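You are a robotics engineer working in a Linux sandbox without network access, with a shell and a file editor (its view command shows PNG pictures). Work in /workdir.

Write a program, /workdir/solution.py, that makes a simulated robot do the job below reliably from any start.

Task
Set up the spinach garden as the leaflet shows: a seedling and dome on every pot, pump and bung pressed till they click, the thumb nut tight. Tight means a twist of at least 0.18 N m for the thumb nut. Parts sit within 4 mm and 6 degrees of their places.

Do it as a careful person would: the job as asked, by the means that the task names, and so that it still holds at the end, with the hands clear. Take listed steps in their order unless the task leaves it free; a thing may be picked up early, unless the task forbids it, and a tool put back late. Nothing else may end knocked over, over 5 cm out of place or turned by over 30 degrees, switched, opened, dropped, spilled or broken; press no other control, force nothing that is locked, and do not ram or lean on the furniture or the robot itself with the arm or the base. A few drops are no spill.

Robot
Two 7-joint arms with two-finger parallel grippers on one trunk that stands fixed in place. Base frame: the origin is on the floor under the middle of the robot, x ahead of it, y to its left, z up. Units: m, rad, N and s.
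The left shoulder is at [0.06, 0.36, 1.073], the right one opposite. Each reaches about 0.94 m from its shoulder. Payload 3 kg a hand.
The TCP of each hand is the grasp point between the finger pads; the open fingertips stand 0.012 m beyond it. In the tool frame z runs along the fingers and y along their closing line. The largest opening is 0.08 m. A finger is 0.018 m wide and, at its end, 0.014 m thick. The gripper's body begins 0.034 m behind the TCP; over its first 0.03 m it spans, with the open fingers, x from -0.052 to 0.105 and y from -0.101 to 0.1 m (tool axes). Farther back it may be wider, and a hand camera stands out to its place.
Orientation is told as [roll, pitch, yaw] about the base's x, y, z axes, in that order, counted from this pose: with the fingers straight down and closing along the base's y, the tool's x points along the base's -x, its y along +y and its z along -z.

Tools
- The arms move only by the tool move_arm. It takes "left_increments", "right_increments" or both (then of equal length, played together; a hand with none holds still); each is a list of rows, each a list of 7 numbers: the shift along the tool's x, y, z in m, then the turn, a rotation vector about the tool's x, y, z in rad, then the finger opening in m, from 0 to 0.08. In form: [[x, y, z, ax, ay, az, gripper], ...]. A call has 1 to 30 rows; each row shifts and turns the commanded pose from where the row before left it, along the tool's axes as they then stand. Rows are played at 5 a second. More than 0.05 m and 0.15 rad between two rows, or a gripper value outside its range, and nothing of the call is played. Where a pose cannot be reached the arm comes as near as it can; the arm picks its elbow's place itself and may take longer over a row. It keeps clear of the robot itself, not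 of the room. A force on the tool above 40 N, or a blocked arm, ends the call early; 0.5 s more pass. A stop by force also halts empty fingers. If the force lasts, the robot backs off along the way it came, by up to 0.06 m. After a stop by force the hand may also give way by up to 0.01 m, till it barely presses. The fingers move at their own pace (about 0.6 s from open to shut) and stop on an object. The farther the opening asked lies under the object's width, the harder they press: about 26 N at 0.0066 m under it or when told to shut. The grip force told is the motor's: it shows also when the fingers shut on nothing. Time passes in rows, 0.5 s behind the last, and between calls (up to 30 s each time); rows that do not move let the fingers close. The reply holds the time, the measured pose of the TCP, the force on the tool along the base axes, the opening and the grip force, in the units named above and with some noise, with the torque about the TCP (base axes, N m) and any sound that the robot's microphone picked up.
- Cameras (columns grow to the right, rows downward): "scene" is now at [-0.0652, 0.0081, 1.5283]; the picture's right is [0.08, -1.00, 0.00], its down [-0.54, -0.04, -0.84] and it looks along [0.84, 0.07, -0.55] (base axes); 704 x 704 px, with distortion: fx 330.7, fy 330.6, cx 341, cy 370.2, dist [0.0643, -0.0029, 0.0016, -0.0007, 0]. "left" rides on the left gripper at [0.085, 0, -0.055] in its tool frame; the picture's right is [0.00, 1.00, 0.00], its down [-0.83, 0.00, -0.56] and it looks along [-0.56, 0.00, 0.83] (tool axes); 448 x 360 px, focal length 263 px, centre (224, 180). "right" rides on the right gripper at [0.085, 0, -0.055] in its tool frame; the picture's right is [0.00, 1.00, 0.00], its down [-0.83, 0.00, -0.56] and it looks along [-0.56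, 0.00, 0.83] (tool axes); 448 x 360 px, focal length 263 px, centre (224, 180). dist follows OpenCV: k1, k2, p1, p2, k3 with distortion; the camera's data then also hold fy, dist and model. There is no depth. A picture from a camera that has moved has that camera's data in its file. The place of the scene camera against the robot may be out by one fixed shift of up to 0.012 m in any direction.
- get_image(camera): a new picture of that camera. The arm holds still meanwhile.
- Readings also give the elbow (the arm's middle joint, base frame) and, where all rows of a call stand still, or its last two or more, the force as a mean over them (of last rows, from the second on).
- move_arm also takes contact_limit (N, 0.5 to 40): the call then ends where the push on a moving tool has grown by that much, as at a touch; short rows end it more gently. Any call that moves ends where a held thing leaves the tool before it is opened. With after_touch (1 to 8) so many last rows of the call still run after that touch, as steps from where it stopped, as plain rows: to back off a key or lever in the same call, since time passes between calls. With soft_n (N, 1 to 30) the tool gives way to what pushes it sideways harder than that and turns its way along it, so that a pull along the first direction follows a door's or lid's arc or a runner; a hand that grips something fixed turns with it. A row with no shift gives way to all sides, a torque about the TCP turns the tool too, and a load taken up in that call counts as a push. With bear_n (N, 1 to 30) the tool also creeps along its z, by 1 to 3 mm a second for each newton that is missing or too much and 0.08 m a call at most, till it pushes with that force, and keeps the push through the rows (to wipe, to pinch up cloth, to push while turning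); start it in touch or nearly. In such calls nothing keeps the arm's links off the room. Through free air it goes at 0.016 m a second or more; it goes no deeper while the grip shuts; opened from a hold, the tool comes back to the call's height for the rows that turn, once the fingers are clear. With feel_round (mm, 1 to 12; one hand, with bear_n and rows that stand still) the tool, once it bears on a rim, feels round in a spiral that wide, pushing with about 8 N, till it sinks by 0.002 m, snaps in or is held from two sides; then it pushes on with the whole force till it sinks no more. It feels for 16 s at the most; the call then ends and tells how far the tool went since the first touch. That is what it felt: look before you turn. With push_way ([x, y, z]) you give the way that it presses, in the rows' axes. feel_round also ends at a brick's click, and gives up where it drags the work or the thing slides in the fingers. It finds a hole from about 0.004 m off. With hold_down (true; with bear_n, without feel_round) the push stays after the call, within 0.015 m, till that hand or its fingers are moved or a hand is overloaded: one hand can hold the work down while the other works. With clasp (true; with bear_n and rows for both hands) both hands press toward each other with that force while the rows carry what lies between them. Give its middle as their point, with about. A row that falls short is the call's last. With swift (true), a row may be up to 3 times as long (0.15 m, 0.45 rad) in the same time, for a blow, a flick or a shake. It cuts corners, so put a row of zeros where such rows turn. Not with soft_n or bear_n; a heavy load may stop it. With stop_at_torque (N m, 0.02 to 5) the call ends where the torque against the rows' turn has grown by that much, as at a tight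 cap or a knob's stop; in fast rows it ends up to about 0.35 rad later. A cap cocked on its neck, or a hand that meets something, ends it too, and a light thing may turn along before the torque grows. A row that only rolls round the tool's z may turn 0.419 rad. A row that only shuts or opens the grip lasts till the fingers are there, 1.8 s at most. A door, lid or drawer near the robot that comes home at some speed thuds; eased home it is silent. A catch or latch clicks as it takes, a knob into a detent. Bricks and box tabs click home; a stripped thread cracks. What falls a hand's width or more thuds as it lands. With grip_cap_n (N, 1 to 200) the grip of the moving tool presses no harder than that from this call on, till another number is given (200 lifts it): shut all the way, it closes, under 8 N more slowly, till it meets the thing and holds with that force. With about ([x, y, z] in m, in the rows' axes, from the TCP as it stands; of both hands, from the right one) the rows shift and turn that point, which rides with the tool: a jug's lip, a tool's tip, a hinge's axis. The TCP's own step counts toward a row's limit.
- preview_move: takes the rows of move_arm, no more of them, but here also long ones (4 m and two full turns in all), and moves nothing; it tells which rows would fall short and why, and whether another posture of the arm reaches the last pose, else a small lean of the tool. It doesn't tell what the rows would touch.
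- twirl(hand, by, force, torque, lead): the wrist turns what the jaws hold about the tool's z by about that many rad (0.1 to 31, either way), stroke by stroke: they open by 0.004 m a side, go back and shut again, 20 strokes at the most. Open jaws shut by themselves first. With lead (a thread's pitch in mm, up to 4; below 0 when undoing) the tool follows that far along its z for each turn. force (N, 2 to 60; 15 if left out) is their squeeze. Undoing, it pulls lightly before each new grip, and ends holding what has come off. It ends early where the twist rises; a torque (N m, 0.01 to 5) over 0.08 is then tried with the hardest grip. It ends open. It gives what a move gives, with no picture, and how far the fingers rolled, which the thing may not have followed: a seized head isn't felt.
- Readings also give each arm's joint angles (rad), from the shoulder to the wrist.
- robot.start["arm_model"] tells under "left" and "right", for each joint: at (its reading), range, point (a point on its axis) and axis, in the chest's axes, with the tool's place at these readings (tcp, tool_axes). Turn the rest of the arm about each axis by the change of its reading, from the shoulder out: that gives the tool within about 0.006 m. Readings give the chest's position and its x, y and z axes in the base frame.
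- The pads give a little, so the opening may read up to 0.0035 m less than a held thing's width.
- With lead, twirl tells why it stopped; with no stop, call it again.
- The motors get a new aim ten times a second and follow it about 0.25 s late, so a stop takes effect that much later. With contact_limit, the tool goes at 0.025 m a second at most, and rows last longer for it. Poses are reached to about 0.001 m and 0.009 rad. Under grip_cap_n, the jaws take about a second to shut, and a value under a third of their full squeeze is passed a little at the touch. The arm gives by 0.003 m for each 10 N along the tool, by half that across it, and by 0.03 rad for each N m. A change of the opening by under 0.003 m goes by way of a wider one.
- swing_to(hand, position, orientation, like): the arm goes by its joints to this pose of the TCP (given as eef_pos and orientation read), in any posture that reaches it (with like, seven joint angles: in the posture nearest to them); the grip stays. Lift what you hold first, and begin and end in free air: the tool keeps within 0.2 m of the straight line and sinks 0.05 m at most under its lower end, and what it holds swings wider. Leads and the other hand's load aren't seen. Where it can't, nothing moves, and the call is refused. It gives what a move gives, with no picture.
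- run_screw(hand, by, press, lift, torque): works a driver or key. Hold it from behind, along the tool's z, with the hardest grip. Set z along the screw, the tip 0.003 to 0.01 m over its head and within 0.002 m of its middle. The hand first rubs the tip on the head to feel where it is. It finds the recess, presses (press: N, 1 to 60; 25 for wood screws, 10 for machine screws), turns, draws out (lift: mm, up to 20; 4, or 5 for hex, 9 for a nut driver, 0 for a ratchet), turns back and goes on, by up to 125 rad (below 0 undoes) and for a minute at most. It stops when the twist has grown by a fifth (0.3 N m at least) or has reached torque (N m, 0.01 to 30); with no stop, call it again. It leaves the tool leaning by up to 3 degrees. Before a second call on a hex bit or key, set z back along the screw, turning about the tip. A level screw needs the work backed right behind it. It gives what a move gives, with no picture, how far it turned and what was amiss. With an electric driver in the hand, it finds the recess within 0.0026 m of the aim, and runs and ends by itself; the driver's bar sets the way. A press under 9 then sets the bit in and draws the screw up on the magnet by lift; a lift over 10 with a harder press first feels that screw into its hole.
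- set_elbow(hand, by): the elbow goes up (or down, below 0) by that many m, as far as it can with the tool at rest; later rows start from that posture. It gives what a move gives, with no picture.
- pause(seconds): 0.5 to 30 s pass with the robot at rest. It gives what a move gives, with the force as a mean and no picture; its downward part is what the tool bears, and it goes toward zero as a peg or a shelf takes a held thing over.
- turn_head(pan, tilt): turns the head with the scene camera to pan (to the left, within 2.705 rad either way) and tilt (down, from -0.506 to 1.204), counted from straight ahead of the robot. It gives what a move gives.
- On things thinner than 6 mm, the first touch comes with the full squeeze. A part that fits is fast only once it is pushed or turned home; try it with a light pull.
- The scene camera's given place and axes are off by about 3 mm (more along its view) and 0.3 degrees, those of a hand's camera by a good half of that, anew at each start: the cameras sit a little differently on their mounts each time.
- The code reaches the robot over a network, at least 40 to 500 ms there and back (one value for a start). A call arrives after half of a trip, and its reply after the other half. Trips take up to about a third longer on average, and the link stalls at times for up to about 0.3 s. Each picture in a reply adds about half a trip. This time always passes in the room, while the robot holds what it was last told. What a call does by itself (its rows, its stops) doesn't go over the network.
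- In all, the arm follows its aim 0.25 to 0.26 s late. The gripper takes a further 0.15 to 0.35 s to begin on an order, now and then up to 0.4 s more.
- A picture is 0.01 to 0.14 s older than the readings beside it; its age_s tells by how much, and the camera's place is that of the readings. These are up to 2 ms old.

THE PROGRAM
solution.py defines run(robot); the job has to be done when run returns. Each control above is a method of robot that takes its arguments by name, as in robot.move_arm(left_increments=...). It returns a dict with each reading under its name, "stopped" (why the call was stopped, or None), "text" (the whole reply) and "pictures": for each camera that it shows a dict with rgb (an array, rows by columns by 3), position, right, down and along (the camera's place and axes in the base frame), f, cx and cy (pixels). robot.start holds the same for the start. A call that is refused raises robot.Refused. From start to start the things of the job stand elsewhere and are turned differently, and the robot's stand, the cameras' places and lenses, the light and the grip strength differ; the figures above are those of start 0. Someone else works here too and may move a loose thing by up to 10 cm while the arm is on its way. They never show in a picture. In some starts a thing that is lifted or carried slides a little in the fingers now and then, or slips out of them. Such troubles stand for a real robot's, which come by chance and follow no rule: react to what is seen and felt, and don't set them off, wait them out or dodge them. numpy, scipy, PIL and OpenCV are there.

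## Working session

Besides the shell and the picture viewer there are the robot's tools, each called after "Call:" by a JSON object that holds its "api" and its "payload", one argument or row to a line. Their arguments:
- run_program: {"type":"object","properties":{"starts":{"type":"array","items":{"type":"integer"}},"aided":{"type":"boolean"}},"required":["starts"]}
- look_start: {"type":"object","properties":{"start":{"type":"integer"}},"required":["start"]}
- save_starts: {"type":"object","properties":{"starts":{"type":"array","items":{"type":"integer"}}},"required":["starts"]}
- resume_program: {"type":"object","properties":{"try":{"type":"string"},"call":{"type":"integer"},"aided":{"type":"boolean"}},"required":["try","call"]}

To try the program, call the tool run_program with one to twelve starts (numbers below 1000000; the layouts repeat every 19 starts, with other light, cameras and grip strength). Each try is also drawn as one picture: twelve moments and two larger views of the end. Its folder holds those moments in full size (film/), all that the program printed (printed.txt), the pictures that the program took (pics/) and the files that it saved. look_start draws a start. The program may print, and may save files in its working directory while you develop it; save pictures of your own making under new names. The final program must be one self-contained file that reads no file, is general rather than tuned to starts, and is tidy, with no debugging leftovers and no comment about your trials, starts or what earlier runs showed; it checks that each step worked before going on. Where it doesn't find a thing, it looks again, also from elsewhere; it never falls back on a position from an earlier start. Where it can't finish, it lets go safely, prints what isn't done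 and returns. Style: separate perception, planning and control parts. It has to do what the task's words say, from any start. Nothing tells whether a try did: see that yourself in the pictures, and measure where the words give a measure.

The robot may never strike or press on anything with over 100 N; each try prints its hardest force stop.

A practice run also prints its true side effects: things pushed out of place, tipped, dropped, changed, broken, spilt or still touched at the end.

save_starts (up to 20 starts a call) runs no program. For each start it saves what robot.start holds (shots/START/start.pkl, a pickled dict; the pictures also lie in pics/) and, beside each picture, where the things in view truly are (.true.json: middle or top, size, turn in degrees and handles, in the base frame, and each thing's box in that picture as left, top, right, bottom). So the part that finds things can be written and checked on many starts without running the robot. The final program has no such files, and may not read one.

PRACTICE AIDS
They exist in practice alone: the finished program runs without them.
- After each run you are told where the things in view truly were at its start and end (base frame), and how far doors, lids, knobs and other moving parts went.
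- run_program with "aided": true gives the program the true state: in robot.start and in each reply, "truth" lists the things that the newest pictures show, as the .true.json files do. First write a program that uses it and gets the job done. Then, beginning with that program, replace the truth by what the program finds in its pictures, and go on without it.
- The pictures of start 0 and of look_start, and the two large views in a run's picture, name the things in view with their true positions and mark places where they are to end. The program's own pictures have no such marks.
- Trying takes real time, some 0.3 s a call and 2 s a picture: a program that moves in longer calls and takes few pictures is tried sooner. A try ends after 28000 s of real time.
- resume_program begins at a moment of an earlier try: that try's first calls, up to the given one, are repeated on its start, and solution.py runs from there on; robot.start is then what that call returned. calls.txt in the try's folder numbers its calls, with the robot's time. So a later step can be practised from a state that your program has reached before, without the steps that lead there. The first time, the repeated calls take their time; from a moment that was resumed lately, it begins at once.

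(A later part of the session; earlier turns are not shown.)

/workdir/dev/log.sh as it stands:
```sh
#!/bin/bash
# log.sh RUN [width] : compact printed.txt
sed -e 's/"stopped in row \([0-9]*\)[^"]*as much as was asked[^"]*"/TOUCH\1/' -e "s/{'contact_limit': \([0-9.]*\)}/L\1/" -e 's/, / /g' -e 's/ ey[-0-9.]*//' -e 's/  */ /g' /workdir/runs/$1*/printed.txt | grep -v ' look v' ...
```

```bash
                                         (DECK, "left", upright(0.72, 0.3, TABLE + DECK_LEVEL), 0.35)):
            poses.append(search(views[side], shape, guess, 0.18, turn)[0].pose)
        self.layout = Layout(self.steps, *poses)

    def hunt(self, step):
        """Looks for a part that is not where it was thought to be."""
        arm, layout, shape = self.arms[step.handling.side], self.layout, step.shape
        near = layout.loose[step]
        others = [pose for _, pose in layout.parts(but=step)]
        for yaw in (0.0, QUARTER, -QUARTER):
            self.travel(arm, viewpoint(arm.side, (*near.p[:2], TABLE), 0.38, yaw), WIDE_OPEN)
            view, found = arm.look(), []
            levels = {layout.home(step).p[2]} if shape in (DECK, LAMP) else {TABLE, TABLE + TRAY_LEVEL, layout.level_at(layout.tank.p)}
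            for level in levels:
                def allowed(pose):
                    return (all(apart(pose, other) > 0.02 for other in others)
                            and (shape in (DECK, LAMP) or abs(layout.level_at(pose.p) - level) < MM))

                found += search(view, shape, upright(*near.p[:2], level, near.yaw), 0.14, 0 if shape.is_round else 0.7,
                                layout.things(but=step), allowed=allowed)
            best = max(found, key=lambda sighting: sighting.merit, default=None)
            if best and best.merit > SURE:
                layout.loose[step] = best.pose
                return
        raise Trouble("it is nowhere to be seen")

    def update_tank(self, view, covers=()):
        """Finds the tank anew; returns how far it was off."""
        layout = self.layout
        before, shape = layout.tank, layout.tank_shape()
        pose = locate(view, shape, before, layout.parts() + list(covers))
        if pose is None:
            found = search(view, shape, before, 0.12, 0.6, covers)
            if not found or found[0].match < SURE:
                raise Trouble("the tank is not to be seen")
            pose = found[0].pose
        layout.tank = pose
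        return apart(before, pose) + 0.1 * abs(pose.yaw - before.yaw)

    # --- The tank ---

    def pull_tank(self):
        """Draws the tank within reach, with the open fingers behind its front wall."""
        arm, layout = self.arms["left"], self.layout

        def hook(tank, x, z):
            return tool_pose(tank @ (x, 0, z), tank.yaw, lean)

        goal = layout.work_place()
        for _ in range(4):
            lean = lean_to_reach("left", layout.tank @ (-0.04, 0, 0.07), layout.tank.yaw)
            arm.move(hook(layout.tank, -0.04, 0.125), opening=WIDE_OPEN)
            if self.update_tank(arm.look()) < 0.005:
                break
        start = layout.tank
        arm.move(hook(start, -0.04, 0.095))
        if arm.descend((TABLE + 0.068, 0.004)):
            raise Trouble("the fingers met something over the tank")
        way = [upright(*(start.p + share * (goal.p - start.p)), start.yaw + turn * wrap(goal.yaw - start.yaw))
               for share, turn in ((0, 0), (0.5, 0.8), (1, 1))]
        arm.move(*[hook(tank, -0.054, 0.068) for tank in way], step=0.012)
        arm.move(hook(goal, -0.04, 0.068), hook(goal, -0.04, 0.125), viewpoint("left", goal @ (0, 0, 0.076), 0.24))
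        layout.tank = goal
        self.update_tank(arm.look())
        self.park(arm)

    # --- Picking up ---

    def approach(self, step):
        """Brings the open fingers over a loose part; returns the grasp, planned on a picture from there."""
        how, layout = step.handling, self.layout
        arm = self.arms[how.side]
        for _ in range(5):
            part = layout.loose[step]
            hover = plan_grasp(step, part, layout).at_height(part.p[2] + max(how.top, 0.045) + TIP + 0.02)
            self.travel(arm, hover, WIDE_OPEN if step.shape in (DECK, LAMP) else how.opening)
            seen = locate(arm.look(), step.shape, part, layout.things(but=step))
            if seen is None:
                self.hunt(step)
                continue
            layout.loose[step] = seen
            grasp = plan_grasp(step, seen, layout)
            if apart(grasp, hover) < 0.012 and abs(heading(grasp) - heading(hover)) < 0.15:
                return grasp
        raise Trouble("it could not be found for sure")

    def pick(self, step):
        how = step.handling
        arm = self.arms[how.side]
        grasp = self.approach(step)
        part = self.layout.loose[step]
        arm.opening = how.opening
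        arm.settle(grasp.at_height(part.p[2] + how.top + TIP + 0.004), (0, 0, 0), 1.0 * MM)
        if arm.descend((grasp.p[2], 0.004)) and arm.pose.p[2] > grasp.p[2] + 0.002:
            raise Trouble("the fingers met something beside it")
        arm.grasp(how.width)
        self.grip = squared_grip(step, arm.pose, part)
        view = arm.look()
        self.grip_seen = view.tool.inverse() @ fit(view, step.shape, view.tool @ self.grip, IN_PADS, view.tool).pose
        del self.layout.loose[step]
        arm.move(arm.pose.moved(z=0.04), step=0.01)

    def check_grip(self, view, step):
        """Follows a part that has slid in the fingers; True if it has."""
        seen = view.tool.inverse() @ locate_held(view, step.shape, self.grip_seen).pose
        slide = seen @ self.grip_seen.inverse()
        ends = self.grip @ [(0, 0, 0), step.handling.point]
        print("    slide", step.name, np.round((slide @ ends - ends) * 1000, 1).tolist(), np.round(np.degrees(rotation_vector(slide.R)), 1))
        if np.linalg.norm(slide @ ends - ends, axis=1).max() < 0.8 * step.handling.play:
            return False
        self.grip, self.grip_seen = slide @ self.grip, seen
        return True

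    # --- Setting in ---

    def holding(self, seat, height):
        """Tool pose that holds the part a height over its seat."""
        return seat.moved(z=height) @ self.grip.inverse()

    def find_lamp(self, view, covers=()):
        """Sighting of the lamp on the post, where it has some play."""
        tank = self.layout.tank
        pivot = tank @ self.steps[-1].seat
        guess = (tank @ self.steps[-2].seat).nudged(np.array([-0.002, 0, 0, 0, -0.025, 0]), pivot)
        return fit(view, LAMP, guess, ON_TENON, pivot, covers, reaches=(8, 5, 3, 2, 1.5))

    def carry(self, step):
        """Brings the held part over its seat, and returns the seat as seen from there."""
        how, layout = step.handling, self.layout
        arm = self.arms[how.side]
        for _ in range(4):
            seat = plan_seating(step, layout.tank @ step.seat, self.grip, layout)
            self.travel(arm, self.holding(seat, how.hover))
            view = arm.look()
            slid = self.check_grip(view, step)
            held = [(step.shape, view.tool @ self.grip)]
            if step.shape is NUT:
                lamp = self.find_lamp(view, held)
                if lamp.match > 0.4:
                    return Pose(lamp.pose @ (*np.array(LAMP_HOLE) * MM, 0), seat.R).at_height(seat.p[2])
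            if self.update_tank(self.arms["right"].look() if how.side == "left" else view, held) < 0.005:
                return plan_seating(step, layout.tank @ step.seat, self.grip, layout)
        raise Trouble("the tank does not stay put")

    def insert(self, step, seat):
        """Lowers the held part into its place, trying round about if it lands on the rim; returns the gap left."""
        how = step.handling
        arm, misses = self.arms[how.side], []
        for _ in range(10):
            goal = self.holding(seat.moved(*next_offset(misses, how.play)), how.entry + 0.004)
            arm.settle(goal, self.grip.p, 0.6 * how.play)
            floor = goal.p[2] - how.entry - 0.004
            arm.descend((floor + how.entry - 0.004, MM), (floor + 0.004, 3 * MM), (floor - 0.005, MM))
            gap = arm.pose.p[2] - floor
            print("gap", step.name, round(gap * 1000, 1), np.round((arm.pose @ self.grip.p - seat.p)[:2] * 1000, 1))
            if step.shape in (PUMP, BUNG) and not arm.clicked or MM * 2 < gap < how.entry - 2.5 * MM and step.shape is not NUT:
                arm.descend((floor - 0.010, MM), limit=15 if step.shape in (PUMP, BUNG) else 5)
                gap = arm.pose.p[2] - floor
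                print("pressed", step.name, round(gap * 1000, 1))
            if arm.clicked if step.shape in (PUMP, BUNG) else gap < (8 * MM if step.shape is NUT else 2.5 * MM):
                return gap
            missed = (arm.pose @ self.grip.p - seat.p)[:2]
            arm.move(arm.pose.at_height(goal.p[2] + 0.003), step=0.01)
            misses = [] if self.check_grip(arm.look(), step) else misses + [missed]
        raise Trouble("it does not go in")

    def tighten(self, step, seat, gap):
        """Screws the nut down stroke by stroke till it is tight, then squares the lamp that has turned with it."""
        arm, opening = self.arms["right"], step.handling.opening
        axis = (seat.p + (self.layout.tank @ step.seat).p) / 2 + (0, 0, step.handling.point[2])
        for _ in range(22):
            free = True
            while (left := heading(arm.pose) + NUT_STROKE) > 0.1:
                angle = left if free else 0.08
                arm.roll(angle, 0.15 if free else 0.04, NUT_PITCH, **({"stop_at_torque": 0.1} if free else {}))
                free = free and not arm.stopped
                if arm.twist > NUT_TWIST:
                    twist = arm.twist
                    arm.play(arm.still(2))
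                    if twist + arm.twist > 2 * NUT_TWIST:
                        self.square_lamp(arm)
                        return
            arm.set_fingers(opening)
            gap = max(0.0, gap - NUT_PITCH * NUT_STROKE / np.pi)
            arm.roll(-(NUT_STROKE - heading(arm.pose)), 0.4)
            arm.move(tool_pose(axis + (0, 0, gap), NUT_STROKE), rest=2)
            arm.grasp(step.handling.width)
        raise Trouble("it does not get tight")

    def square_lamp(self, arm):
        arm.roll(-0.04, 0.02)
        view = arm.look()
        lamp = self.find_lamp(view, [(NUT, upright(*(view.tool.p - (0, 0, 0.017))))])
        if lamp.match > SURE:
            arm.roll(np.clip(lamp.pose.yaw - self.layout.tank.yaw, -0.04, -0.001), 0.02)

    def let_go(self, step, seat):
        """Opens the fingers, draws back and looks whether the part sits."""
        how, layout = step.handling, self.layout
        arm = self.arms[how.side]
        arm.set_fingers(how.opening)
        layout.loose[step] = seat
        arm.move(arm.pose.at_height(seat.p[2] + how.top + TIP + 0.03), step=0.02)
        if step.shape is PUMP:
            self.park(arm)
        view = arm.look()
        seen = self.find_lamp(view) if step.shape is LAMP else fit(view, step.shape, seat, ANY_HEIGHT, covers=layout.things(but=step))
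        print("seen", step.name, np.round((seen.pose.p - seat.p) * 1000, 1), round(np.degrees(seen.pose.tilt), 1), round(seen.match, 2))
        if step.shape in (PUMP, BUNG) and not arm.clicked:
            raise Trouble("it came loose again")
        del layout.loose[step]
        layout.fitted.append(step)
        if how.side == "left" or step.shape in (POST, NUT):
            self.park(arm)

    def fit_part(self, step):
        arm = self.arms[step.handling.side]
        self.pick(step)
        seat = self.carry(step)
        arm.clicked = False
        gap = self.insert(step, seat)
        if step.shape is NUT:
            self.tighten(step, seat, gap)
        self.let_go(step, seat)

    def work(self):
        self.survey()
        self.pull_tank()
        for step in self.steps:
            self.fit_part(step)


def run(robot):
    Job(robot).work()
E
cat > dev/run0.py <<'E'
def run(robot):
    job = Job(_Robot(robot))
    try:
        if STATE: _restore(job, STATE)
        else:
            job.survey(); job.pull_tank()
        for step in job.steps:
            if step in job.layout.fitted: continue
            _save(job, step.name)
            if step.name == STOP: break
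            job.fit_part(step)
        print('ALL DONE')
    except Exception:
        print(_tb.format_exc())
        for a in job.arms.values():
            a.held_width = None
            a.play(a.still(5)); a.look()
        try:
            a = job.arms[step.handling.side]; p = a.pose.p
            a.move(a.pose.at_height(max(p[2], 1.02)))
            job.travel(a, viewpoint(a.side, (p[0], p[1], TABLE), .42)); a.look()
        except Exception as e: print(e)
        _truth(robot.get_image(camera='scene'))
E
python3 - <<'E'
p='/workdir/dev/hooks.py'; s=open(p).read()
s=s[:s.index("def _enc(o):")]+'''def _truth(r):
    t = r.get('truth') or []
    for x in t.get('things', []) if isinstance(t, dict) else t: print('   TRUE', x['name'], x['centre'], x['yaw'], x['tilt'])
def _enc(o):
    if isinstance(o, Pose): return {'P': [o.p.tolist(), o.R.tolist()]}
    if isinstance(o, Step): return {'S': o.name}
    if isinstance(o, Layout): return {'L': _enc(vars(o))}
    if isinstance(o, (list, tuple)): return [_enc(x) for x in o]
    if isinstance(o, dict): return {'D': [[_enc(k), _enc(v)] for k, v in o.items()]}
    if isinstance(o, (np.floating, np.bool_)): return o.item()
    return o
def _dec(o, steps):
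    if isinstance(o, list): return [_dec(x, steps) for x in o]
    if isinstance(o, dict):
        if 'P' in o: return Pose(o['P'][0], np.array(o['P'][1]))
        if 'S' in o: return next(s for s in steps if s.name == o['S'])
        if 'L' in o:
            l = Layout.__new__(Layout); vars(l).update(_dec(o['L'], steps)); return l
        return {_dec(k, steps): _dec(v, steps) for k, v in o['D']}
    return o
def _save(job, name):
    st = {k: _enc(v) for k, v in vars(job).items() if k not in ('robot', 'arms', 'steps')}
    st['arms'] = {h: [_enc(a.mount), a.opening, a.held_width] for h, a in job.arms.items()}; st['calls'] = _S['calls']
    _json.dump(st, open(f"state_{name.replace(' ', '')}.json", 'w')); print(f"== {name} (after call {_S['calls']})")
def _restore(job, st):
    for k, v in st.items():
        if k == 'arms':
            for h, (m, o, w) in v.items(): a = job.arms[h]; a.mount = _dec(m, job.steps); a.opening = o; a.held_width = w
        elif k == 'calls': _S['calls'] = v
        else: setattr(job, k, _dec(v, job.steps))
'''
s=s.replace('''def search(view, shape, guess, radius, *a, **k):''','''_held = locate_held
def locate_held(view, shape, grip):
    _S['in'] = True; t = _time.process_time()
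    try: s = _held(view, shape, grip)
    finally: _S['in'] = False
    _log(f'held {_time.process_time()-t:.1f}s', view, shape, view.tool @ grip, s); return s
def search(view, shape, guess, radius, *a, **k):''')
open(p,'w').write(s)
E
python3 build.py dev; cd dev; cat > t7.py <<'E'
from load import *
steps=leaflet_steps()
lay=Layout(steps,upright(.638,.02,.74,-.026),upright(.607,-.27,.748,-.017),upright(.667,.342,.756,-.087))
for s in steps:
    t=time.time(); part=lay.loose[s]; g=plan_grasp(s,part,lay); n=in_the_way(g,s.handling.opening,lay.obstacles(but=s))
    grip=squared_grip(s,g,part); del lay.loose[s]
    seat=plan_seating(s,lay.tank@s.seat,grip,lay); tool=seat@grip.inverse()
    print(s.name,round(heading(g),2),round(g.R[0,2],2),n,round(stretch(s.handling.side,g),3),'|',round(heading(tool),2),in_the_way(tool,s.handling.opening,lay.obstacles(but=s)),round(stretch(s.handling.side,tool),3),round(time.time()-t,2))
    lay.fitted.append(s)
m=[]
for k in range(10): m.append(next_offset(m,.001))
print(np.round(np.array(m)*1000,1).tolist())
E
python3 t7.py
```

```text
1259 lines
pump -0.02 0.0 0 0.665 | -0.03 0 0.579 0.04
deck -1.66 0.0 0 0.489 | -1.6 0 0.551 0.03
level stick -0.02 0.15 0 0.662 | -0.03 0 0.6 0.2
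bung -0.8 0.0 0 0.679 | -0.81 0 0.532 0.2
pot 1 1.55 0.0 0 0.463 | 1.54 0 0.671 0.19
pot 2 1.55 0.0 0 0.466 | 1.54 0 0.637 0.19
pot 3 1.55 0.0 0 0.478 | 1.54 0 0.606 0.19
pot 4 1.55 0.0 0 0.498 | 1.54 0 0.578 0.18
seedling 1 1.55 0.0 0 0.528 | 1.54 6 0.671 0.17
seedling 2 1.55 0.0 0 0.532 | 1.54 6 0.637 0.19
seedling 3 1.55 0.0 0 0.542 | 1.54 6 0.606 0.18
seedling 4 1.55 0.0 0 0.56 | 1.54 6 0.578 0.19
dome 1 1.55 0.0 0 0.598 | 1.54 0 0.67 0.17
dome 2 1.55 0.0 0 0.601 | 1.54 0 0.636 0.17
dome 3 1.55 0.0 0 0.611 | 1.54 0 0.605 0.18
dome 4 1.55 0.0 0 0.627 | 1.54 0 0.577 0.17
post -0.02 0.3 0 0.677 | -0.03 0 0.629 0.0
lamp -0.09 0.15 0 0.697 | -0.03 0 0.618 0.02
thumb nut -0.02 0.0 0 0.671 | -0.03 0 0.686 0.1
[[0.0, 0.0], [-1.3, 0.0], [1.3, 0.0], [0.0, -1.3], [0.0, 1.3], [-1.7, -1.3], [-1.7, 1.3], [1.3, -1.7], [1.3, 1.7], [2.7, 0.0]]
```

```bash
cd /workdir
wc -l src/*.py dev/hooks.py
```

```text
   90 src/a_geometry.py
  176 src/b_shapes.py
  294 src/c_perception.py
  201 src/d_planning.py
  103 src/e_arm.py
  281 src/f_job.py
   84 dev/hooks.py
 1229 total
```

Call:
{"api": "run_program", "payload": {
  "starts": [1,2],
  "aided": true
}}

```text
start 1: the program ran to its end; ended at 578 s after 310 calls; force stops 0; side effects: gd dome1 is still touched; picture: runs/020_start1/film.png
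truly, at the start (base frame, m): garden tank middle [0.828, 0.06, 0.778], turned -83.0 degrees; planting deck middle [0.673, 0.374, 0.77], turned -96.0 degrees; net pot middle [0.6, -0.19, 0.77], turned -84.0 degrees; spinach seedling middle [0.667, -0.182, 0.781], turned -84.0 degrees; seedling dome middle [0.734, -0.175, 0.773], turned -84.0 degrees; net pot middle [0.608, -0.257, 0.77], turned -84.0 degrees; spinach seedling middle [0.674, -0.25, 0.781], turned -84.0 degrees; seedling dome middle [0.742, -0.242, 0.773], turned -84.0 degrees; net pot middle [0.615, -0.325, 0.77], turned -84.0 degrees; spinach seedling middle [0.682, -0.317, 0.781], turned -84.0 degrees; seedling dome middle [0.749, -0.31, 0.773], turned -84.0 degrees; net pot middle [0.623, -0.393, 0.77], turned -84.0 degrees; spinach seedling middle [0.69, -0.385, 0.781], turned -84.0 degrees; seedling dome middle [0.757, -0.377, 0.773], turned -84.0 degrees; level stick middle [0.802, -0.167, 0.781], turned -84.0 degrees; lamp post middle [0.88, -0.261, 0.85], turned -84.0 degrees
truly, at the end (base frame, m): garden tank middle [0.657, 0.008, 0.778], turned -89.0 degrees; planting deck middle [0.642, 0.008, 0.82], turned -90.0 degrees; net pot middle [0.663, -0.075, 0.804], turned -90.0 degrees; spinach seedling middle [0.664, -0.075, 0.819], turned -90.0 degrees; seedling dome middle [0.734, -0.175, 0.773], turned -84.0 degrees; net pot middle [0.663, -0.019, 0.804], turned -106.0 degrees; spinach seedling middle [0.663, -0.019, 0.819], turned -90.0 degrees; seedling dome middle [0.51, -0.024, 1.017], turned -180.0 degrees; net pot middle [0.663, 0.037, 0.804], turned -89.0 degrees; spinach seedling middle [0.664, 0.036, 0.819], turned -90.0 degrees; seedling dome middle [0.663, 0.037, 0.842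], turned -89.0 degrees; net pot middle [0.663, 0.093, 0.804], turned -89.0 degrees; spinach seedling middle [0.664, 0.093, 0.819], turned -90.0 degrees; seedling dome middle [0.663, 0.093, 0.842], turned -89.0 degrees; level stick middle [0.604, 0.083, 0.797], turned -93.0 degrees; lamp post middle [0.88, -0.261, 0.85], turned -84.0 degrees
 #300 t564.8 r 21 {'contact_limit': 5} p[659.3, -23.6, 867.5] o[0.0, 0.004, 1.577] F[0.3, 0.1, 0.5] M[0.02, -0.01, 0.0] w40.1/35.0 ey-0.27 ["stopped in row 5 (right hand): the force on the tool changed by as much as was asked; the commanded pose now lies on the row's line, as far along as the tool got"]
pressed dome 3 10.0
  #301 t566.0 r 2  p[659.4, -23.9, 884.3] o[0.0, 0.004, 1.577] F[-0.4, -0.5, 0.6] M[-0.02, 0.0, 0.01] w40.1/33.9 ey-0.27 
  #302 look v302r tool-reading [-0.31  0.03 -0.37] [ 0.9 -1.   1.7]
    held 0.1s dome: [658.7 -18.9 841.7] y0.6 t0.8 d[ 0.  -0.2  0. ] m0.71 v0.80
    slide dome 3 [[0.2, -0.0, -0.1], [-0.2, -0.2, -0.1]] [-0.2  0.5 -0. ]
Traceback (most recent call last):
  File "solution.py", line 1246, in run
    job.fit_part(step)
    ~~~~~~~~~~~~^^^^^^
  File "solution.py", line 1136, in fit_part
    gap = self.insert(step, seat)
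  File "solution.py", line 1080, in insert
    raise Trouble("it does not go in")
<run_path>.Trouble: it does not go in

  #303 t568.4 l 5  p[622.6, 374.4, 991.8] o[0.002, 0.0, 0.0] F[0.09, -0.02, 0.03] M[-0.03, -0.02, 0.0] w80.3/0.0 ey0.36 
  #304 look v304l tool-reading [0.14 0.32 0.46] [-0.1 -0.7  1.3]
  #305 t570.7 r 5  p[659.3, -23.8, 884.1] o[0.0, 0.004, 1.577] F[0.0, 0.21, 0.11] M[0.0, -0.03, 0.02] w40.1/34.2 ey-0.27 
  #306 look v306r tool-reading [-0.21 -0.07 -0.25] [ 1.  -1.1  1.7]
  #307 t572.8 r 4  p[658.3, -23.3, 1019.5] o[0.0, 0.004, 1.577] F[0.6, 0.9, -0.8] M[-0.01, 0.04, 0.02] w40.1/34.8 ey-0.28 
  #308 t577.0 r 16  p[509.1, -23.3, 1032.6] o[0.0, 0.002, 0.0] F[-0.21, -0.13, 0.07] M[-0.01, 0.01, 0.01] w40.1/34.1 ey-0.30 
  #309 look v309r tool-reading [ 0.11 -0.4  -0.7 ] [-0.7  1.5  0.5]
   TRUE garden tank [0.657, 0.008, 0.778] -89.0 0
   TRUE planting deck [0.642, 0.008, 0.82] -90.0 0
   TRUE net pot [0.663, -0.075, 0.804] -90.0 0
   TRUE spinach seedling [0.664, -0.075, 0.819] -90.0 0
   TRUE seedling dome [0.734, -0.175, 0.773] -84.0 0
   TRUE net pot [0.663, -0.019, 0.804] -106.0 0
   TRUE spinach seedling [0.663, -0.019, 0.819] -90.0 0
   TRUE seedling dome [0.51, -0.024, 1.017] -180.0 0
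   TRUE net pot [0.663, 0.037, 0.804] -89.0 0
   TRUE spinach seedling [0.664, 0.036, 0.819] -90.0 0
   TRUE seedling dome [0.663, 0.037, 0.842] -89.0 0
   TRUE net pot [0.663, 0.093, 0.804] -89.0 0
   TRUE spinach seedling [0.664, 0.093, 0.819] -90.0 0
   TRUE seedling dome [0.663, 0.093, 0.842] -89.0 0
   TRUE level stick [0.604, 0.083, 0.797] -93.0 0
   TRUE lamp post [0.88, -0.261, 0.85] -84.0 0

start 2: the program ran to its end; ended at 224 s after 105 calls; force stops 0; side effects: gd basket2 is still touched; picture: runs/020_start2/film.png
truly, at the start (base frame, m): garden tank middle [0.815, -0.005, 0.778], turned -87.0 degrees; planting deck middle [0.666, 0.312, 0.77], turned -89.0 degrees; net pot middle [0.612, -0.189, 0.77], turned -89.0 degrees; spinach seedling middle [0.679, -0.188, 0.781], turned -89.0 degrees; seedling dome middle [0.747, -0.187, 0.773], turned -89.0 degrees; net pot middle [0.613, -0.257, 0.77], turned -89.0 degrees; spinach seedling middle [0.68, -0.256, 0.781], turned -89.0 degrees; seedling dome middle [0.748, -0.255, 0.773], turned -89.0 degrees; net pot middle [0.614, -0.325, 0.77], turned -89.0 degrees; spinach seedling middle [0.681, -0.324, 0.781], turned -89.0 degrees; seedling dome middle [0.749, -0.323, 0.773], turned -89.0 degrees; net pot middle [0.615, -0.393, 0.77], turned -89.0 degrees; spinach seedling middle [0.682, -0.392, 0.781], turned -89.0 degrees; seedling dome middle [0.75, -0.391, 0.773], turned -89.0 degrees; level stick middle [0.815, -0.186, 0.781], turned -89.0 degrees; lamp post middle [0.884, -0.287, 0.85], turned -89.0 degrees
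truly, at the end (base frame, m): garden tank middle [0.66, -0.008, 0.778], turned -89.0 degrees; planting deck middle [0.646, -0.008, 0.82], turned -89.0 degrees; net pot middle [0.612, -0.189, 0.77], turned -89.0 degrees; spinach seedling middle [0.679, -0.188, 0.781], turned -89.0 degrees; seedling dome middle [0.747, -0.187, 0.773], turned -89.0 degrees; net pot middle [0.613, -0.257, 0.77], turned -89.0 degrees; spinach seedling middle [0.68, -0.256, 0.781], turned -89.0 degrees; seedling dome middle [0.748, -0.255, 0.773], turned -89.0 degrees; net pot middle [0.462, -0.319, 1.008], turned -180.0 degrees; spinach seedling middle [0.681, -0.324, 0.781], turned -89.0 degrees; seedling dome middle [0.749, -0.323, 0.773], turned -89.0 degrees; net pot middle [0.665, 0.077, 0.804], turned -100.0 degrees; spinach seedling middle [0.682, -0.392, 0.781], turned -89.0 degrees; seedling dome middle [0.75, -0.391, 0.773], turned -89.0 degrees; level stick middle [0.606, 0.066, 0.797], turned -89.0 degrees; lamp post middle [0.884, -0.287, 0.85], turned -89.0 degrees
748. ] y0.8 t0.0 d[1.  0.6 0. ] m0.73 v1.00
    search r7 0.1s pot: [ 614.3 -325.9  748. ] y0.8 t0.0 d[1.  0.6 0. ] m0.73 v1.00
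  #95 t207.1 r 3  p[613.5, -325.9, 808.6] o[0.0, -0.005, 1.583] F[0.09, -0.03, -0.44] M[-0.01, -0.01, 0.03] w48.1/0.0 ey-0.36 
  #96 t208.7 r 3 {'contact_limit': 3.0} p[613.8, -325.3, 795.4] o[0.0, -0.005, 1.583] F[-0.5, 0.1, 0.9] M[-0.02, -0.04, -0.01] w48.1/0.1 ey-0.36 
  #97 t210.8 r 1  p[613.6, -325.1, 795.5] o[0.0, -0.005, 1.583] F[-0.09, 0.1, 0.14] M[0.0, -0.01, -0.02] w40.2/29.7 ey-0.36 
Traceback (most recent call last):
  File "solution.py", line 1246, in run
    job.fit_part(step)
    ~~~~~~~~~~~~^^^^^^
  File "solution.py", line 1133, in fit_part
    self.pick(step)
    ~~~~~~~~~^^^^^^
  File "solution.py", line 1011, in pick
    arm.grasp(how.width)
    ~~~~~~~~~^^^^^^^^^^^
  File "solution.py", line 862, in grasp
    raise Trouble("the fingers did not close on it")
<run_path>.Trouble: the fingers did not close on it

  #98 t212.8 l 5  p[615.5, 315.0, 989.8] o[-0.001, 0.005, 0.0] F[0.13, -0.03, -0.07] M[0.01, -0.01, 0.03] w79.9/0.2 ey0.35 
  #99 look v099l tool-reading [-0.16 -0.34  0.21] [-1.1 -0.4 -0.2]
  #100 t215.4 r 5  p[613.6, -325.1, 795.5] o[0.0, -0.005, 1.583] F[-0.1, 0.05, -0.12] M[0.01, -0.01, 0.0] w40.2/29.8 ey-0.36 
  #101 look v101r tool-reading [ 0.25 -0.29 -0.48] [-1.2 -1.   0.8]
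  #102 t218.3 r 6  p[613.6, -329.8, 1019.9] o[0.002, -0.005, 1.583] F[-0.3, 0.2, 0.0] M[-0.03, 0.05, -0.02] w40.2/29.7 ey-0.36 
  #103 t222.5 r 16  p[461.7, -320.4, 1031.7] o[0.0, -0.004, 0.004] F[-0.11, -0.09, 0.0] M[0.0, 0.01, -0.03] w40.2/29.6 ey-0.33 
  #104 look v104r tool-reading [-0.17 -0.26 -0.05] [-0.3 -0.2  0.2]
   TRUE garden tank [0.66, -0.008, 0.778] -89.0 0
   TRUE planting deck [0.646, -0.008, 0.82] -89.0 0
   TRUE net pot [0.612, -0.189, 0.77] -89.0 0
   TRUE spinach seedling [0.679, -0.188, 0.781] -89.0 0
   TRUE seedling dome [0.747, -0.187, 0.773] -89.0 0
   TRUE net pot [0.613, -0.257, 0.77] -89.0 0
   TRUE spinach seedling [0.68, -0.256, 0.781] -89.0 0
   TRUE seedling dome [0.748, -0.255, 0.773] -89.0 0
   TRUE net pot [0.462, -0.319, 1.008] -180.0 5
   TRUE spinach seedling [0.681, -0.324, 0.781] -89.0 0
   TRUE seedling dome [0.749, -0.323, 0.773] -89.0 0
   TRUE net pot [0.665, 0.077, 0.804] -100.0 0
   TRUE spinach seedling [0.682, -0.392, 0.781] -89.0 0
   TRUE seedling dome [0.75, -0.391, 0.773] -89.0 0
   TRUE level stick [0.606, 0.066, 0.797] -89.0 0
   TRUE lamp post [0.884, -0.287, 0.85] -89.0 0
```

```bash
cd /workdir; dev/log.sh 020_start1 140 | grep -v '^ #' | grep -v 'fit \|search r7\|held ' | tr '\n' ';' | cut -c1-5500; echo; dev/log.sh 020_start1 140 | sed -n '/== dome 3/,/slide dome 3.*/p' | head -30;  dev/log.sh 020_start2 140 | grep -v '^ #' | head -50
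```

```text
 search r180 0.7s tank: [814.4 58.3 740. ] y6.6 t0.0 d[14.4 58.3 0. ] m0.85 v0.93; search r180 1.2s tray: [ 611.8 -291.4 748. ] y6.5 t0.0 d[-48.2 8.6 0. ] m0.87 v1.00; search r180 0.3s deck: [673.5 374.3 756. ] y-6.3 t0.0 d[-46.5 74.3 0. ] m1.00 v1.00;== pump (after call 8); slide pump [[0.7 0.0 -0.5] [0.8 0.0 -0.5]] [-0. -0.1 3.7];gap pump 8.7 [-1.1 0.9];pressed pump 0.7;seen pump [ 3.3 -15.2 13.2] 0.0 0.74;== deck (after call 25); slide deck [[0.1 -0.0 0.2] [0.1 -0.0 0.2]] [-0. -0.1 0. ];gap deck -0.4 [ 0.7 -0.6];seen deck [ 0.7 -0.2 0.9] 0.0 0.92;== level stick (after call 42); slide level stick [[-0.0 0.2 -0.2] [0.2 -0.1 -0.2]] [-0.2 -0.2 0.1];gap level stick 49.6 [ 1.5 -1.5]; slide level stick [[0.2 0.2 -1.2] [1.5 -0.1 -1.3]] [-0.2 -1.1 0.1];gap level stick 50.8 [-0.9 0.9]; slide level stick [[0.3 0.1 0.8] [-1.0 -0.0 1.0]] [-0.1 1.2 0. ];gap level stick 1.3 [0.9 0.7];seen level stick [ 1.5 0.6 -0.2] 0.0 0.85;== bung (after call 70); slide bung [[0.3 0.0 -0.2] [0.1 -0.0 -0.2]] [-0.1 0.4 -0. ];gap bung 5.9 [-0.5 -0.9];pressed bung 0.6;seen bung [-1.1 -0.6 1.6] 0.0 0.98;== pot 1 (after call 85); slide pot 1 [[0.1 -0.1 0.1] [-0.1 -0.0 0.1]] [ 0.1 0.2 -0. ];gap pot 1 0.3 [0. 0.1];seen pot 1 [-0. 0. 0.5] 0.0 0.76;== pot 2 (after call 100); slide pot 2 [[0.0 -0.0 0.1] [-0.0 0.0 0.1]] [ 0. 0.1 -0. ];gap pot 2 0.2 [ 0.1 -0.4];seen pot 2 [ 0.4 -0.4 0.5] 0.0 0.8;== pot 3 (after call 114); slide pot 3 [[-0.4 -0.4 0.9] [-0.1 0.0 0.9]] [ 0.5 -0.4 -0.1];gap pot 3 1.3 [-1.1 -0.2];seen pot 3 [-1.6 -0.7 0.6] 0.0 0.81;== pot 4 (after call 129); slide pot 4 [[0.1 0.0 0.1] [-0.0 -0.0 0.0]] [-0.1 0.1 0. ];gap pot 4 0.4 [-0.3 0.7];seen pot 4 [-0.4 0.5 0.6] 0.0 0.78;== seedling 1 (after call 144); slide seedling 1 [[0.5 -0.1 0.3] [-1.2 0.1 0.3]] [0.2 1.7 0. ];gap seedling 1 1.0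 [-0.1 -0.2];seen seedling 1 [ 1. -1.6 3.2] 0.0 0.71;== seedling 2 (after call 159); slide seedling 2 [[-0.6 -0.2 -0.2] [0.5 0.1 -0.2]] [ 0.3 -1.1 0.1];gap seedling 2 1.0 [ 0.6 -1.5];seen seedling 2 [ 1.7 -2.8 3.4] 0.0 0.75;== seedling 3 (after call 175); slide seedling 3 [[0.7 0.2 -0.3] [0.2 -0.0 -0.3]] [-0.2 0.5 0. ];gap seedling 3 1.0 [ 0.1 -1.1];seen seedling 3 [-0.2 -1.9 2.5] 0.0 0.72;== seedling 4 (after call 189); slide seedling 4 [[-0.3 -0.1 -0.1] [0.4 0.0 -0.1]] [ 0.1 -0.7 0. ];gap seedling 4 0.9 [0.3 0.2];seen seedling 4 [ 0.7 -0.5 -1.3] 0.0 0.68;== dome 1 (after call 204); slide dome 1 [[0.1 0.0 0.1] [-0.8 0.1 0.1]] [0.1 1.4 0. ];gap dome 1 9.4 [ 1. -2.];pressed dome 1 9.4; slide dome 1 [[0.1 0.0 0.1] [-0.8 0.1 0.1]] [0.1 1.2 0. ];gap dome 1 9.5 [-1.1 1.8];pressed dome 1 9.5; slide dome 1 [[0.2 0.0 0.0] [-0.7 0.1 0.0]] [0.1 1.3 0. ];gap dome 1 -0.5 [2. 0.8];seen dome 1 [1.7 0.7 0.4] 0.0 0.91;== dome 2 (after call 229); slide dome 2 [[-0.1 0.0 -0.0] [0.0 0.0 -0.0]] [ 0.1 -0.1 0. ];gap dome 2 -0.3 [1.6 1. ];seen dome 2 [1.2 1.3 0.1] 0.0 0.89;== dome 3 (after call 243); slide dome 3 [[-0.2 -0.0 0.0] [0.4 -0.0 0.0]] [ 0. -0.9 0. ];gap dome 3 9.8 [0.6 0.2];pressed dome 3 8.8; slide dome 3 [[-0.0 -0.0 0.0] [-0.1 0.0 0.0]] [0. 0.1 0. ];gap dome 3 10.1 [-1.3 -1.1];pressed dome 3 10.1; slide dome 3 [[-0.0 0.0 0.1] [-0.3 -0.1 0.1]] [-0.1 0.4 -0. ];gap dome 3 10.4 [ 1.3 -1.7];pressed dome 3 10.3; slide dome 3 [[-0.0 -0.0 -0.0] [-0.1 0.0 -0.0]] [0.1 0. 0. ];gap dome 3 10.0 [-0.1 3.2];pressed dome 3 9.9; slide dome 3 [[-0.1 -0.0 0.0] [-0.1 0.1 0.0]] [0.1 0. 0. ];gap dome 3 10.0 [3.1 1.1];pressed dome 3 9.9; slide dome 3 [[-0.0 -0.0 -0.0] [-0.1 0.0 -0.0]] [0.1 0.1 0. ];gap dome 3 10.1 [-1. -3.2];pressed dome 3 10.1; slide dome 3 [[0.1 -0.0 -0.0] [-0.1 0.1 -0.0]] [0.1 0.2 0.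 ];gap dome 3 10.1 [-3.9 1.8];pressed dome 3 10.1; slide dome 3 [[0.2 0.0 -0.1] [-0.4 -0.3 -0.1]] [-0.4 0.8 -0. ];gap dome 3 9.9 [1.4 3.9];pressed dome 3 9.9; slide dome 3 [[-0.1 -0.0 0.1] [-0.2 -0.0 0.1]] [0. 0.3 0. ];gap dome 3 10.5 [-5.6 -0.3];pressed dome 3 10.1; slide dome 3 [[0.1 -0.0 -0.1] [-0.1 0.0 -0.1]] [0.1 0.4 0. ];gap dome 3 10.0 [-3.4 -2.8];pressed dome 3 10.0; slide dome 3 [[0.2 -0.0 -0.1] [-0.2 -0.2 -0.1]] [-0.2 0.5 -0. ];Traceback (most recent call last):; File "solution.py" line 1246 in run; job.fit_part(step); ~~~~~~~~~~~~^^^^^^; File "solution.py" line 1136 in fit_part; gap = self.insert(step seat); File "solution.py" line 1080 in insert; raise Trouble("it does not go in");<run_path>.Trouble: it does not go in;; TRUE garden tank [0.657 0.008 0.778] -89.0 0; TRUE planting deck [0.642 0.008 0.82] -90.0 0; TRUE net pot [0.663 -0.075 0.804] -90.0 0; TRUE spinach seedling [0.664 -0.075 0.819] -90.0 0; TRUE seedling dome [0.734 -0.175 0.773] -84.0 0; TRUE net pot [0.663 -0.019 0.804] -106.0 0; TRUE spinach seedling [0.663 -0.019 0.819] -90.0 0; TRUE seedling dome [0.51 -0.024 1.017] -180.0 0; TRUE net pot [0.663 0.037 0.804] -89.0 0; TRUE spinach seedling [0.664 0.036 0.819] -90.0 0; TRUE seedling dome [0.663 0.037 0.842] -89.0 0; TRUE net pot [0.663 0.093 0.804] -89.0 0; TRUE spinach seedling [0.664 0.093 0.819] -90.0 0; TRUE seedling dome [0.663 0.093 0.842] -89.0 0; TRUE level stick [0.604 0.083 0.797] -93.0 0; TRUE lamp post [0.88 -0.261 0.85] -84.0 0;

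== dome 3 (after call 243)
 #244 t470.7 r 15 p[740.4 -243.6 831.2] o[0.002 -0.007 1.682] F[0.05 0.28 -0.21] M[0.01 0.0 0.01] w57.9/0.1 
 fit dome: [ 741.6 -242.6 748. ] y6.5 t0.0 d[-0.7 -0.2 -0. ] m0.92 v1.00
 #246 t472.7 r 3 p[741.6 -241.6 812.4] o[-0.005 0.004 1.682] F[-0.1 0.23 -0.42] M[0.02 -0.01 -0.02] w57.9/0.0 
 #247 t474.9 r 7 L3.0 p[742.0 -242.5 788.7] o[-0.005 0.004 1.682] F[-0.6 -0.1 0.0] M[0.01 0.01 0.01] w57.9/0.0 
 #248 t476.6 r 1 p[741.9 -242.5 788.6] o[-0.005 0.004 1.682] F[-0.05 0.13 0.11] M[0.01 -0.04 -0.01] w40.1/34.6 
 fit dome: [ 741.4 -237.3 745.9] y6.6 t1.4 d[-0.9 5. -1.7] m0.74 v0.80
 #250 t478.9 r 5 p[741.1 -241.9 827.5] o[-0.004 0.004 1.682] F[0.7 0.1 0.0] M[0.0 0.02 0.06] w40.1/34.7 
 #251 t482.4 r 13 p[662.9 -20.6 906.9] o[-0.002 0.006 1.579] F[-0.04 0.29 -0.62] M[0.0 -0.06 -0.01] w40.1/34.4 
 held 0.1s dome: [662.4 -15.5 864.4] y0.6 t2.1 d[0. 0.3 0.1] m0.74 v0.80
 slide dome 3 [[-0.2 -0.0 0.0] [0.4 -0.0 0.0]] [ 0. -0.9 0. ]
 search r180 0.8s tank: [801.1 -5.3 740. ] y2.6 t0.0 d[ 1.1 -5.3 0. ] m0.75 v0.84
 search r180 1.2s tray: [ 612.8 -292.5 748. ] y0.8 t0.0 d[-47.2 7.5 -0. ] m0.86 v0.97
 search r180 0.3s deck: [666.8 312.9 756. ] y1.1 t0.0 d[-53.2 12.9 0. ] m0.99 v0.93
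 fit tank: [799.9 -5.8 740. ] y2.9 t0.0 d[-1.2 -0.4 0. ] m0.68 v0.71
 search r7 0.2s tank: [799.9 -5.8 740. ] y2.9 t0.0 d[-1.2 -0.4 0. ] m0.68 v0.71
 fit tank: [642.9 -7.3 740. ] y0.9 t0.0 d[ 0.1 -2.2 0. ] m0.71 v1.00
 search r7 0.2s tank: [646.9 -7.3 740. ] y1.0 t0.0 d[ 4.1 -2.1 0. ] m0.91 v1.00
== pump (after call 8)
 fit pump: [ 818.4 -390.4 748. ] y1.0 t0.0 d[ 1. 1.4 -0. ] m0.87 v1.00
 fit pump: [ 818.3 -390.6 748.2] y0.3 t0.8 d[0.1 0.1 0.2] m0.92 v0.60
 held 0.1s pump: [614. -6.9 833.1] y-0.2 t0.0 d[-0.5 0. 0.6] m0.95 v0.59
 slide pump [[0.5 0.1 -0.6] [0.6 -0.0 -0.7]] [-0.1 -0.2 -0.1]
 fit tank: [646.4 -7.8 740. ] y0.9 t0.0 d[-0.4 -0.6 0. ] m0.90 v0.67
gap pump 0.1 [-0.4 -0. ]
 fit pump: [613.3 -20.2 756.2] y0.5 t0.0 d[ 2.9 -11.8 8.2] m0.78 v1.00
seen pump [ 2.9 -11.8 8.2] 0.0 0.78
== deck (after call 25)
 fit deck: [666.7 311.6 756. ] y1.1 t0.0 d[-0.1 -1.3 0. ] m0.83 v0.74
 fit deck: [666.1 312.1 757. ] y1.1 t0.0 d[-0. 1. 0.7] m0.95 v0.51
 held 0.3s deck: [650. -6.9 835.8] y1.3 t0.0 d[ 0. 0. -0.2] m0.89 v0.51
 slide deck [[0.0 0.0 0.2] [0.1 -0.0 0.3]] [-0.1 -0.1 0. ]
 fit tank: [646.7 -9. 740. ] y1.1 t0.0 d[ 0.3 -1.2 -0. ] m0.96 v0.47
gap deck 3.1 [-1.6 0.9]
pressed deck -0.1
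 fit deck: [644.9 -7.8 806.8] y1.2 t0.0 d[-1.8 1.2 0.8] m0.94 v0.60
seen deck [-1.8 1.2 0.8] 0.0 0.94
== level stick (after call 44)
 fit level stick: [ 815.1 -186.4 748. ] y0.8 t0.0 d[0.5 1.4 0. ] m0.88 v1.00
 fit level stick: [ 814.9 -186.1 751.3] y1.1 t3.9 d[ 0. -0.7 3.4] m0.98 v0.52
 held 0.1s level stick: [609.3 66.3 846.6] y1.5 t4.5 d[ 0.8 -0. -0.1] m0.97 v0.52
 slide level stick [[-0.8 -0.0 0.3] [-0.3 0.1 0.2]] [ 0.1 -0.5 -0. ]
 fit tank with its deck: [645.5 -8.3 740. ] y0.9 t0.0 d[-1.2 0.7 0. ] m0.88 v0.68
gap level stick 0.6 [-0. 0.3]
 fit level stick: [604.1 66.1 766.3] y0.9 t0.0 d[-2.2 0. 2.8] m0.91 v0.77
seen level stick [-2.2 0. 2.8] 0.0 0.91
== bung (after call 59)
 fit bung: [ 816. -254.1 748. ] y0.8 t0.0 d[0.5 1.7 0. ] m0.95 v1.00
 fit bung: [ 816. -253.7 749. ] y0.8 t0.9 d[-0.5 0.5 1. ] m0.97 v0.56
 held 0.1s bung: [609.8 -79.3 836.9] y23.0 t0.5 d[-0.1 -0. -0. ] m0.85 v0.56
 slide bung [[0.0 -0.1 0.0] [0.0 -0.0 0.0]] [0.1 0. 0. ]
 fit tank with its deck: [645.6 -8. 740. ] y1.2 t0.0 d[ 0.1 0.4 -0. ] m0.79 v0.50
 search r7 0.3s tank with its deck: [645.6 -8. 740. ] y1.2 t0.0 d[ 0.1 0.4 -0. ] m0.79 v0.50
gap bung 8.0 [-1.6 -3.3]
pressed bung 0.9
 fit bung: [608.5 -85.4 807.1] y23.7 t0.0 d[-0.6 -1.7 0.9] m0.94 v1.00
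seen bung [-0.6 -1.7 0.9] 0.0 0.94
== pot 1 (after call 75)
 fit pot: [ 615.3 -393.7 748. ] y0.8 t0.0 d[1.2 0.9 0. ] m0.76 v1.00
 search r7 0.1s pot: [ 615.3 -393.7 748. ] y0.8 t0.0 d[1.2 0.9 0. ] m0.77 v1.00
 fit pot: [ 615.2 -394.1 747.3] y0.7 t1.8 d[-0.7 -0.2 -0.8] m0.84 v0.73
```

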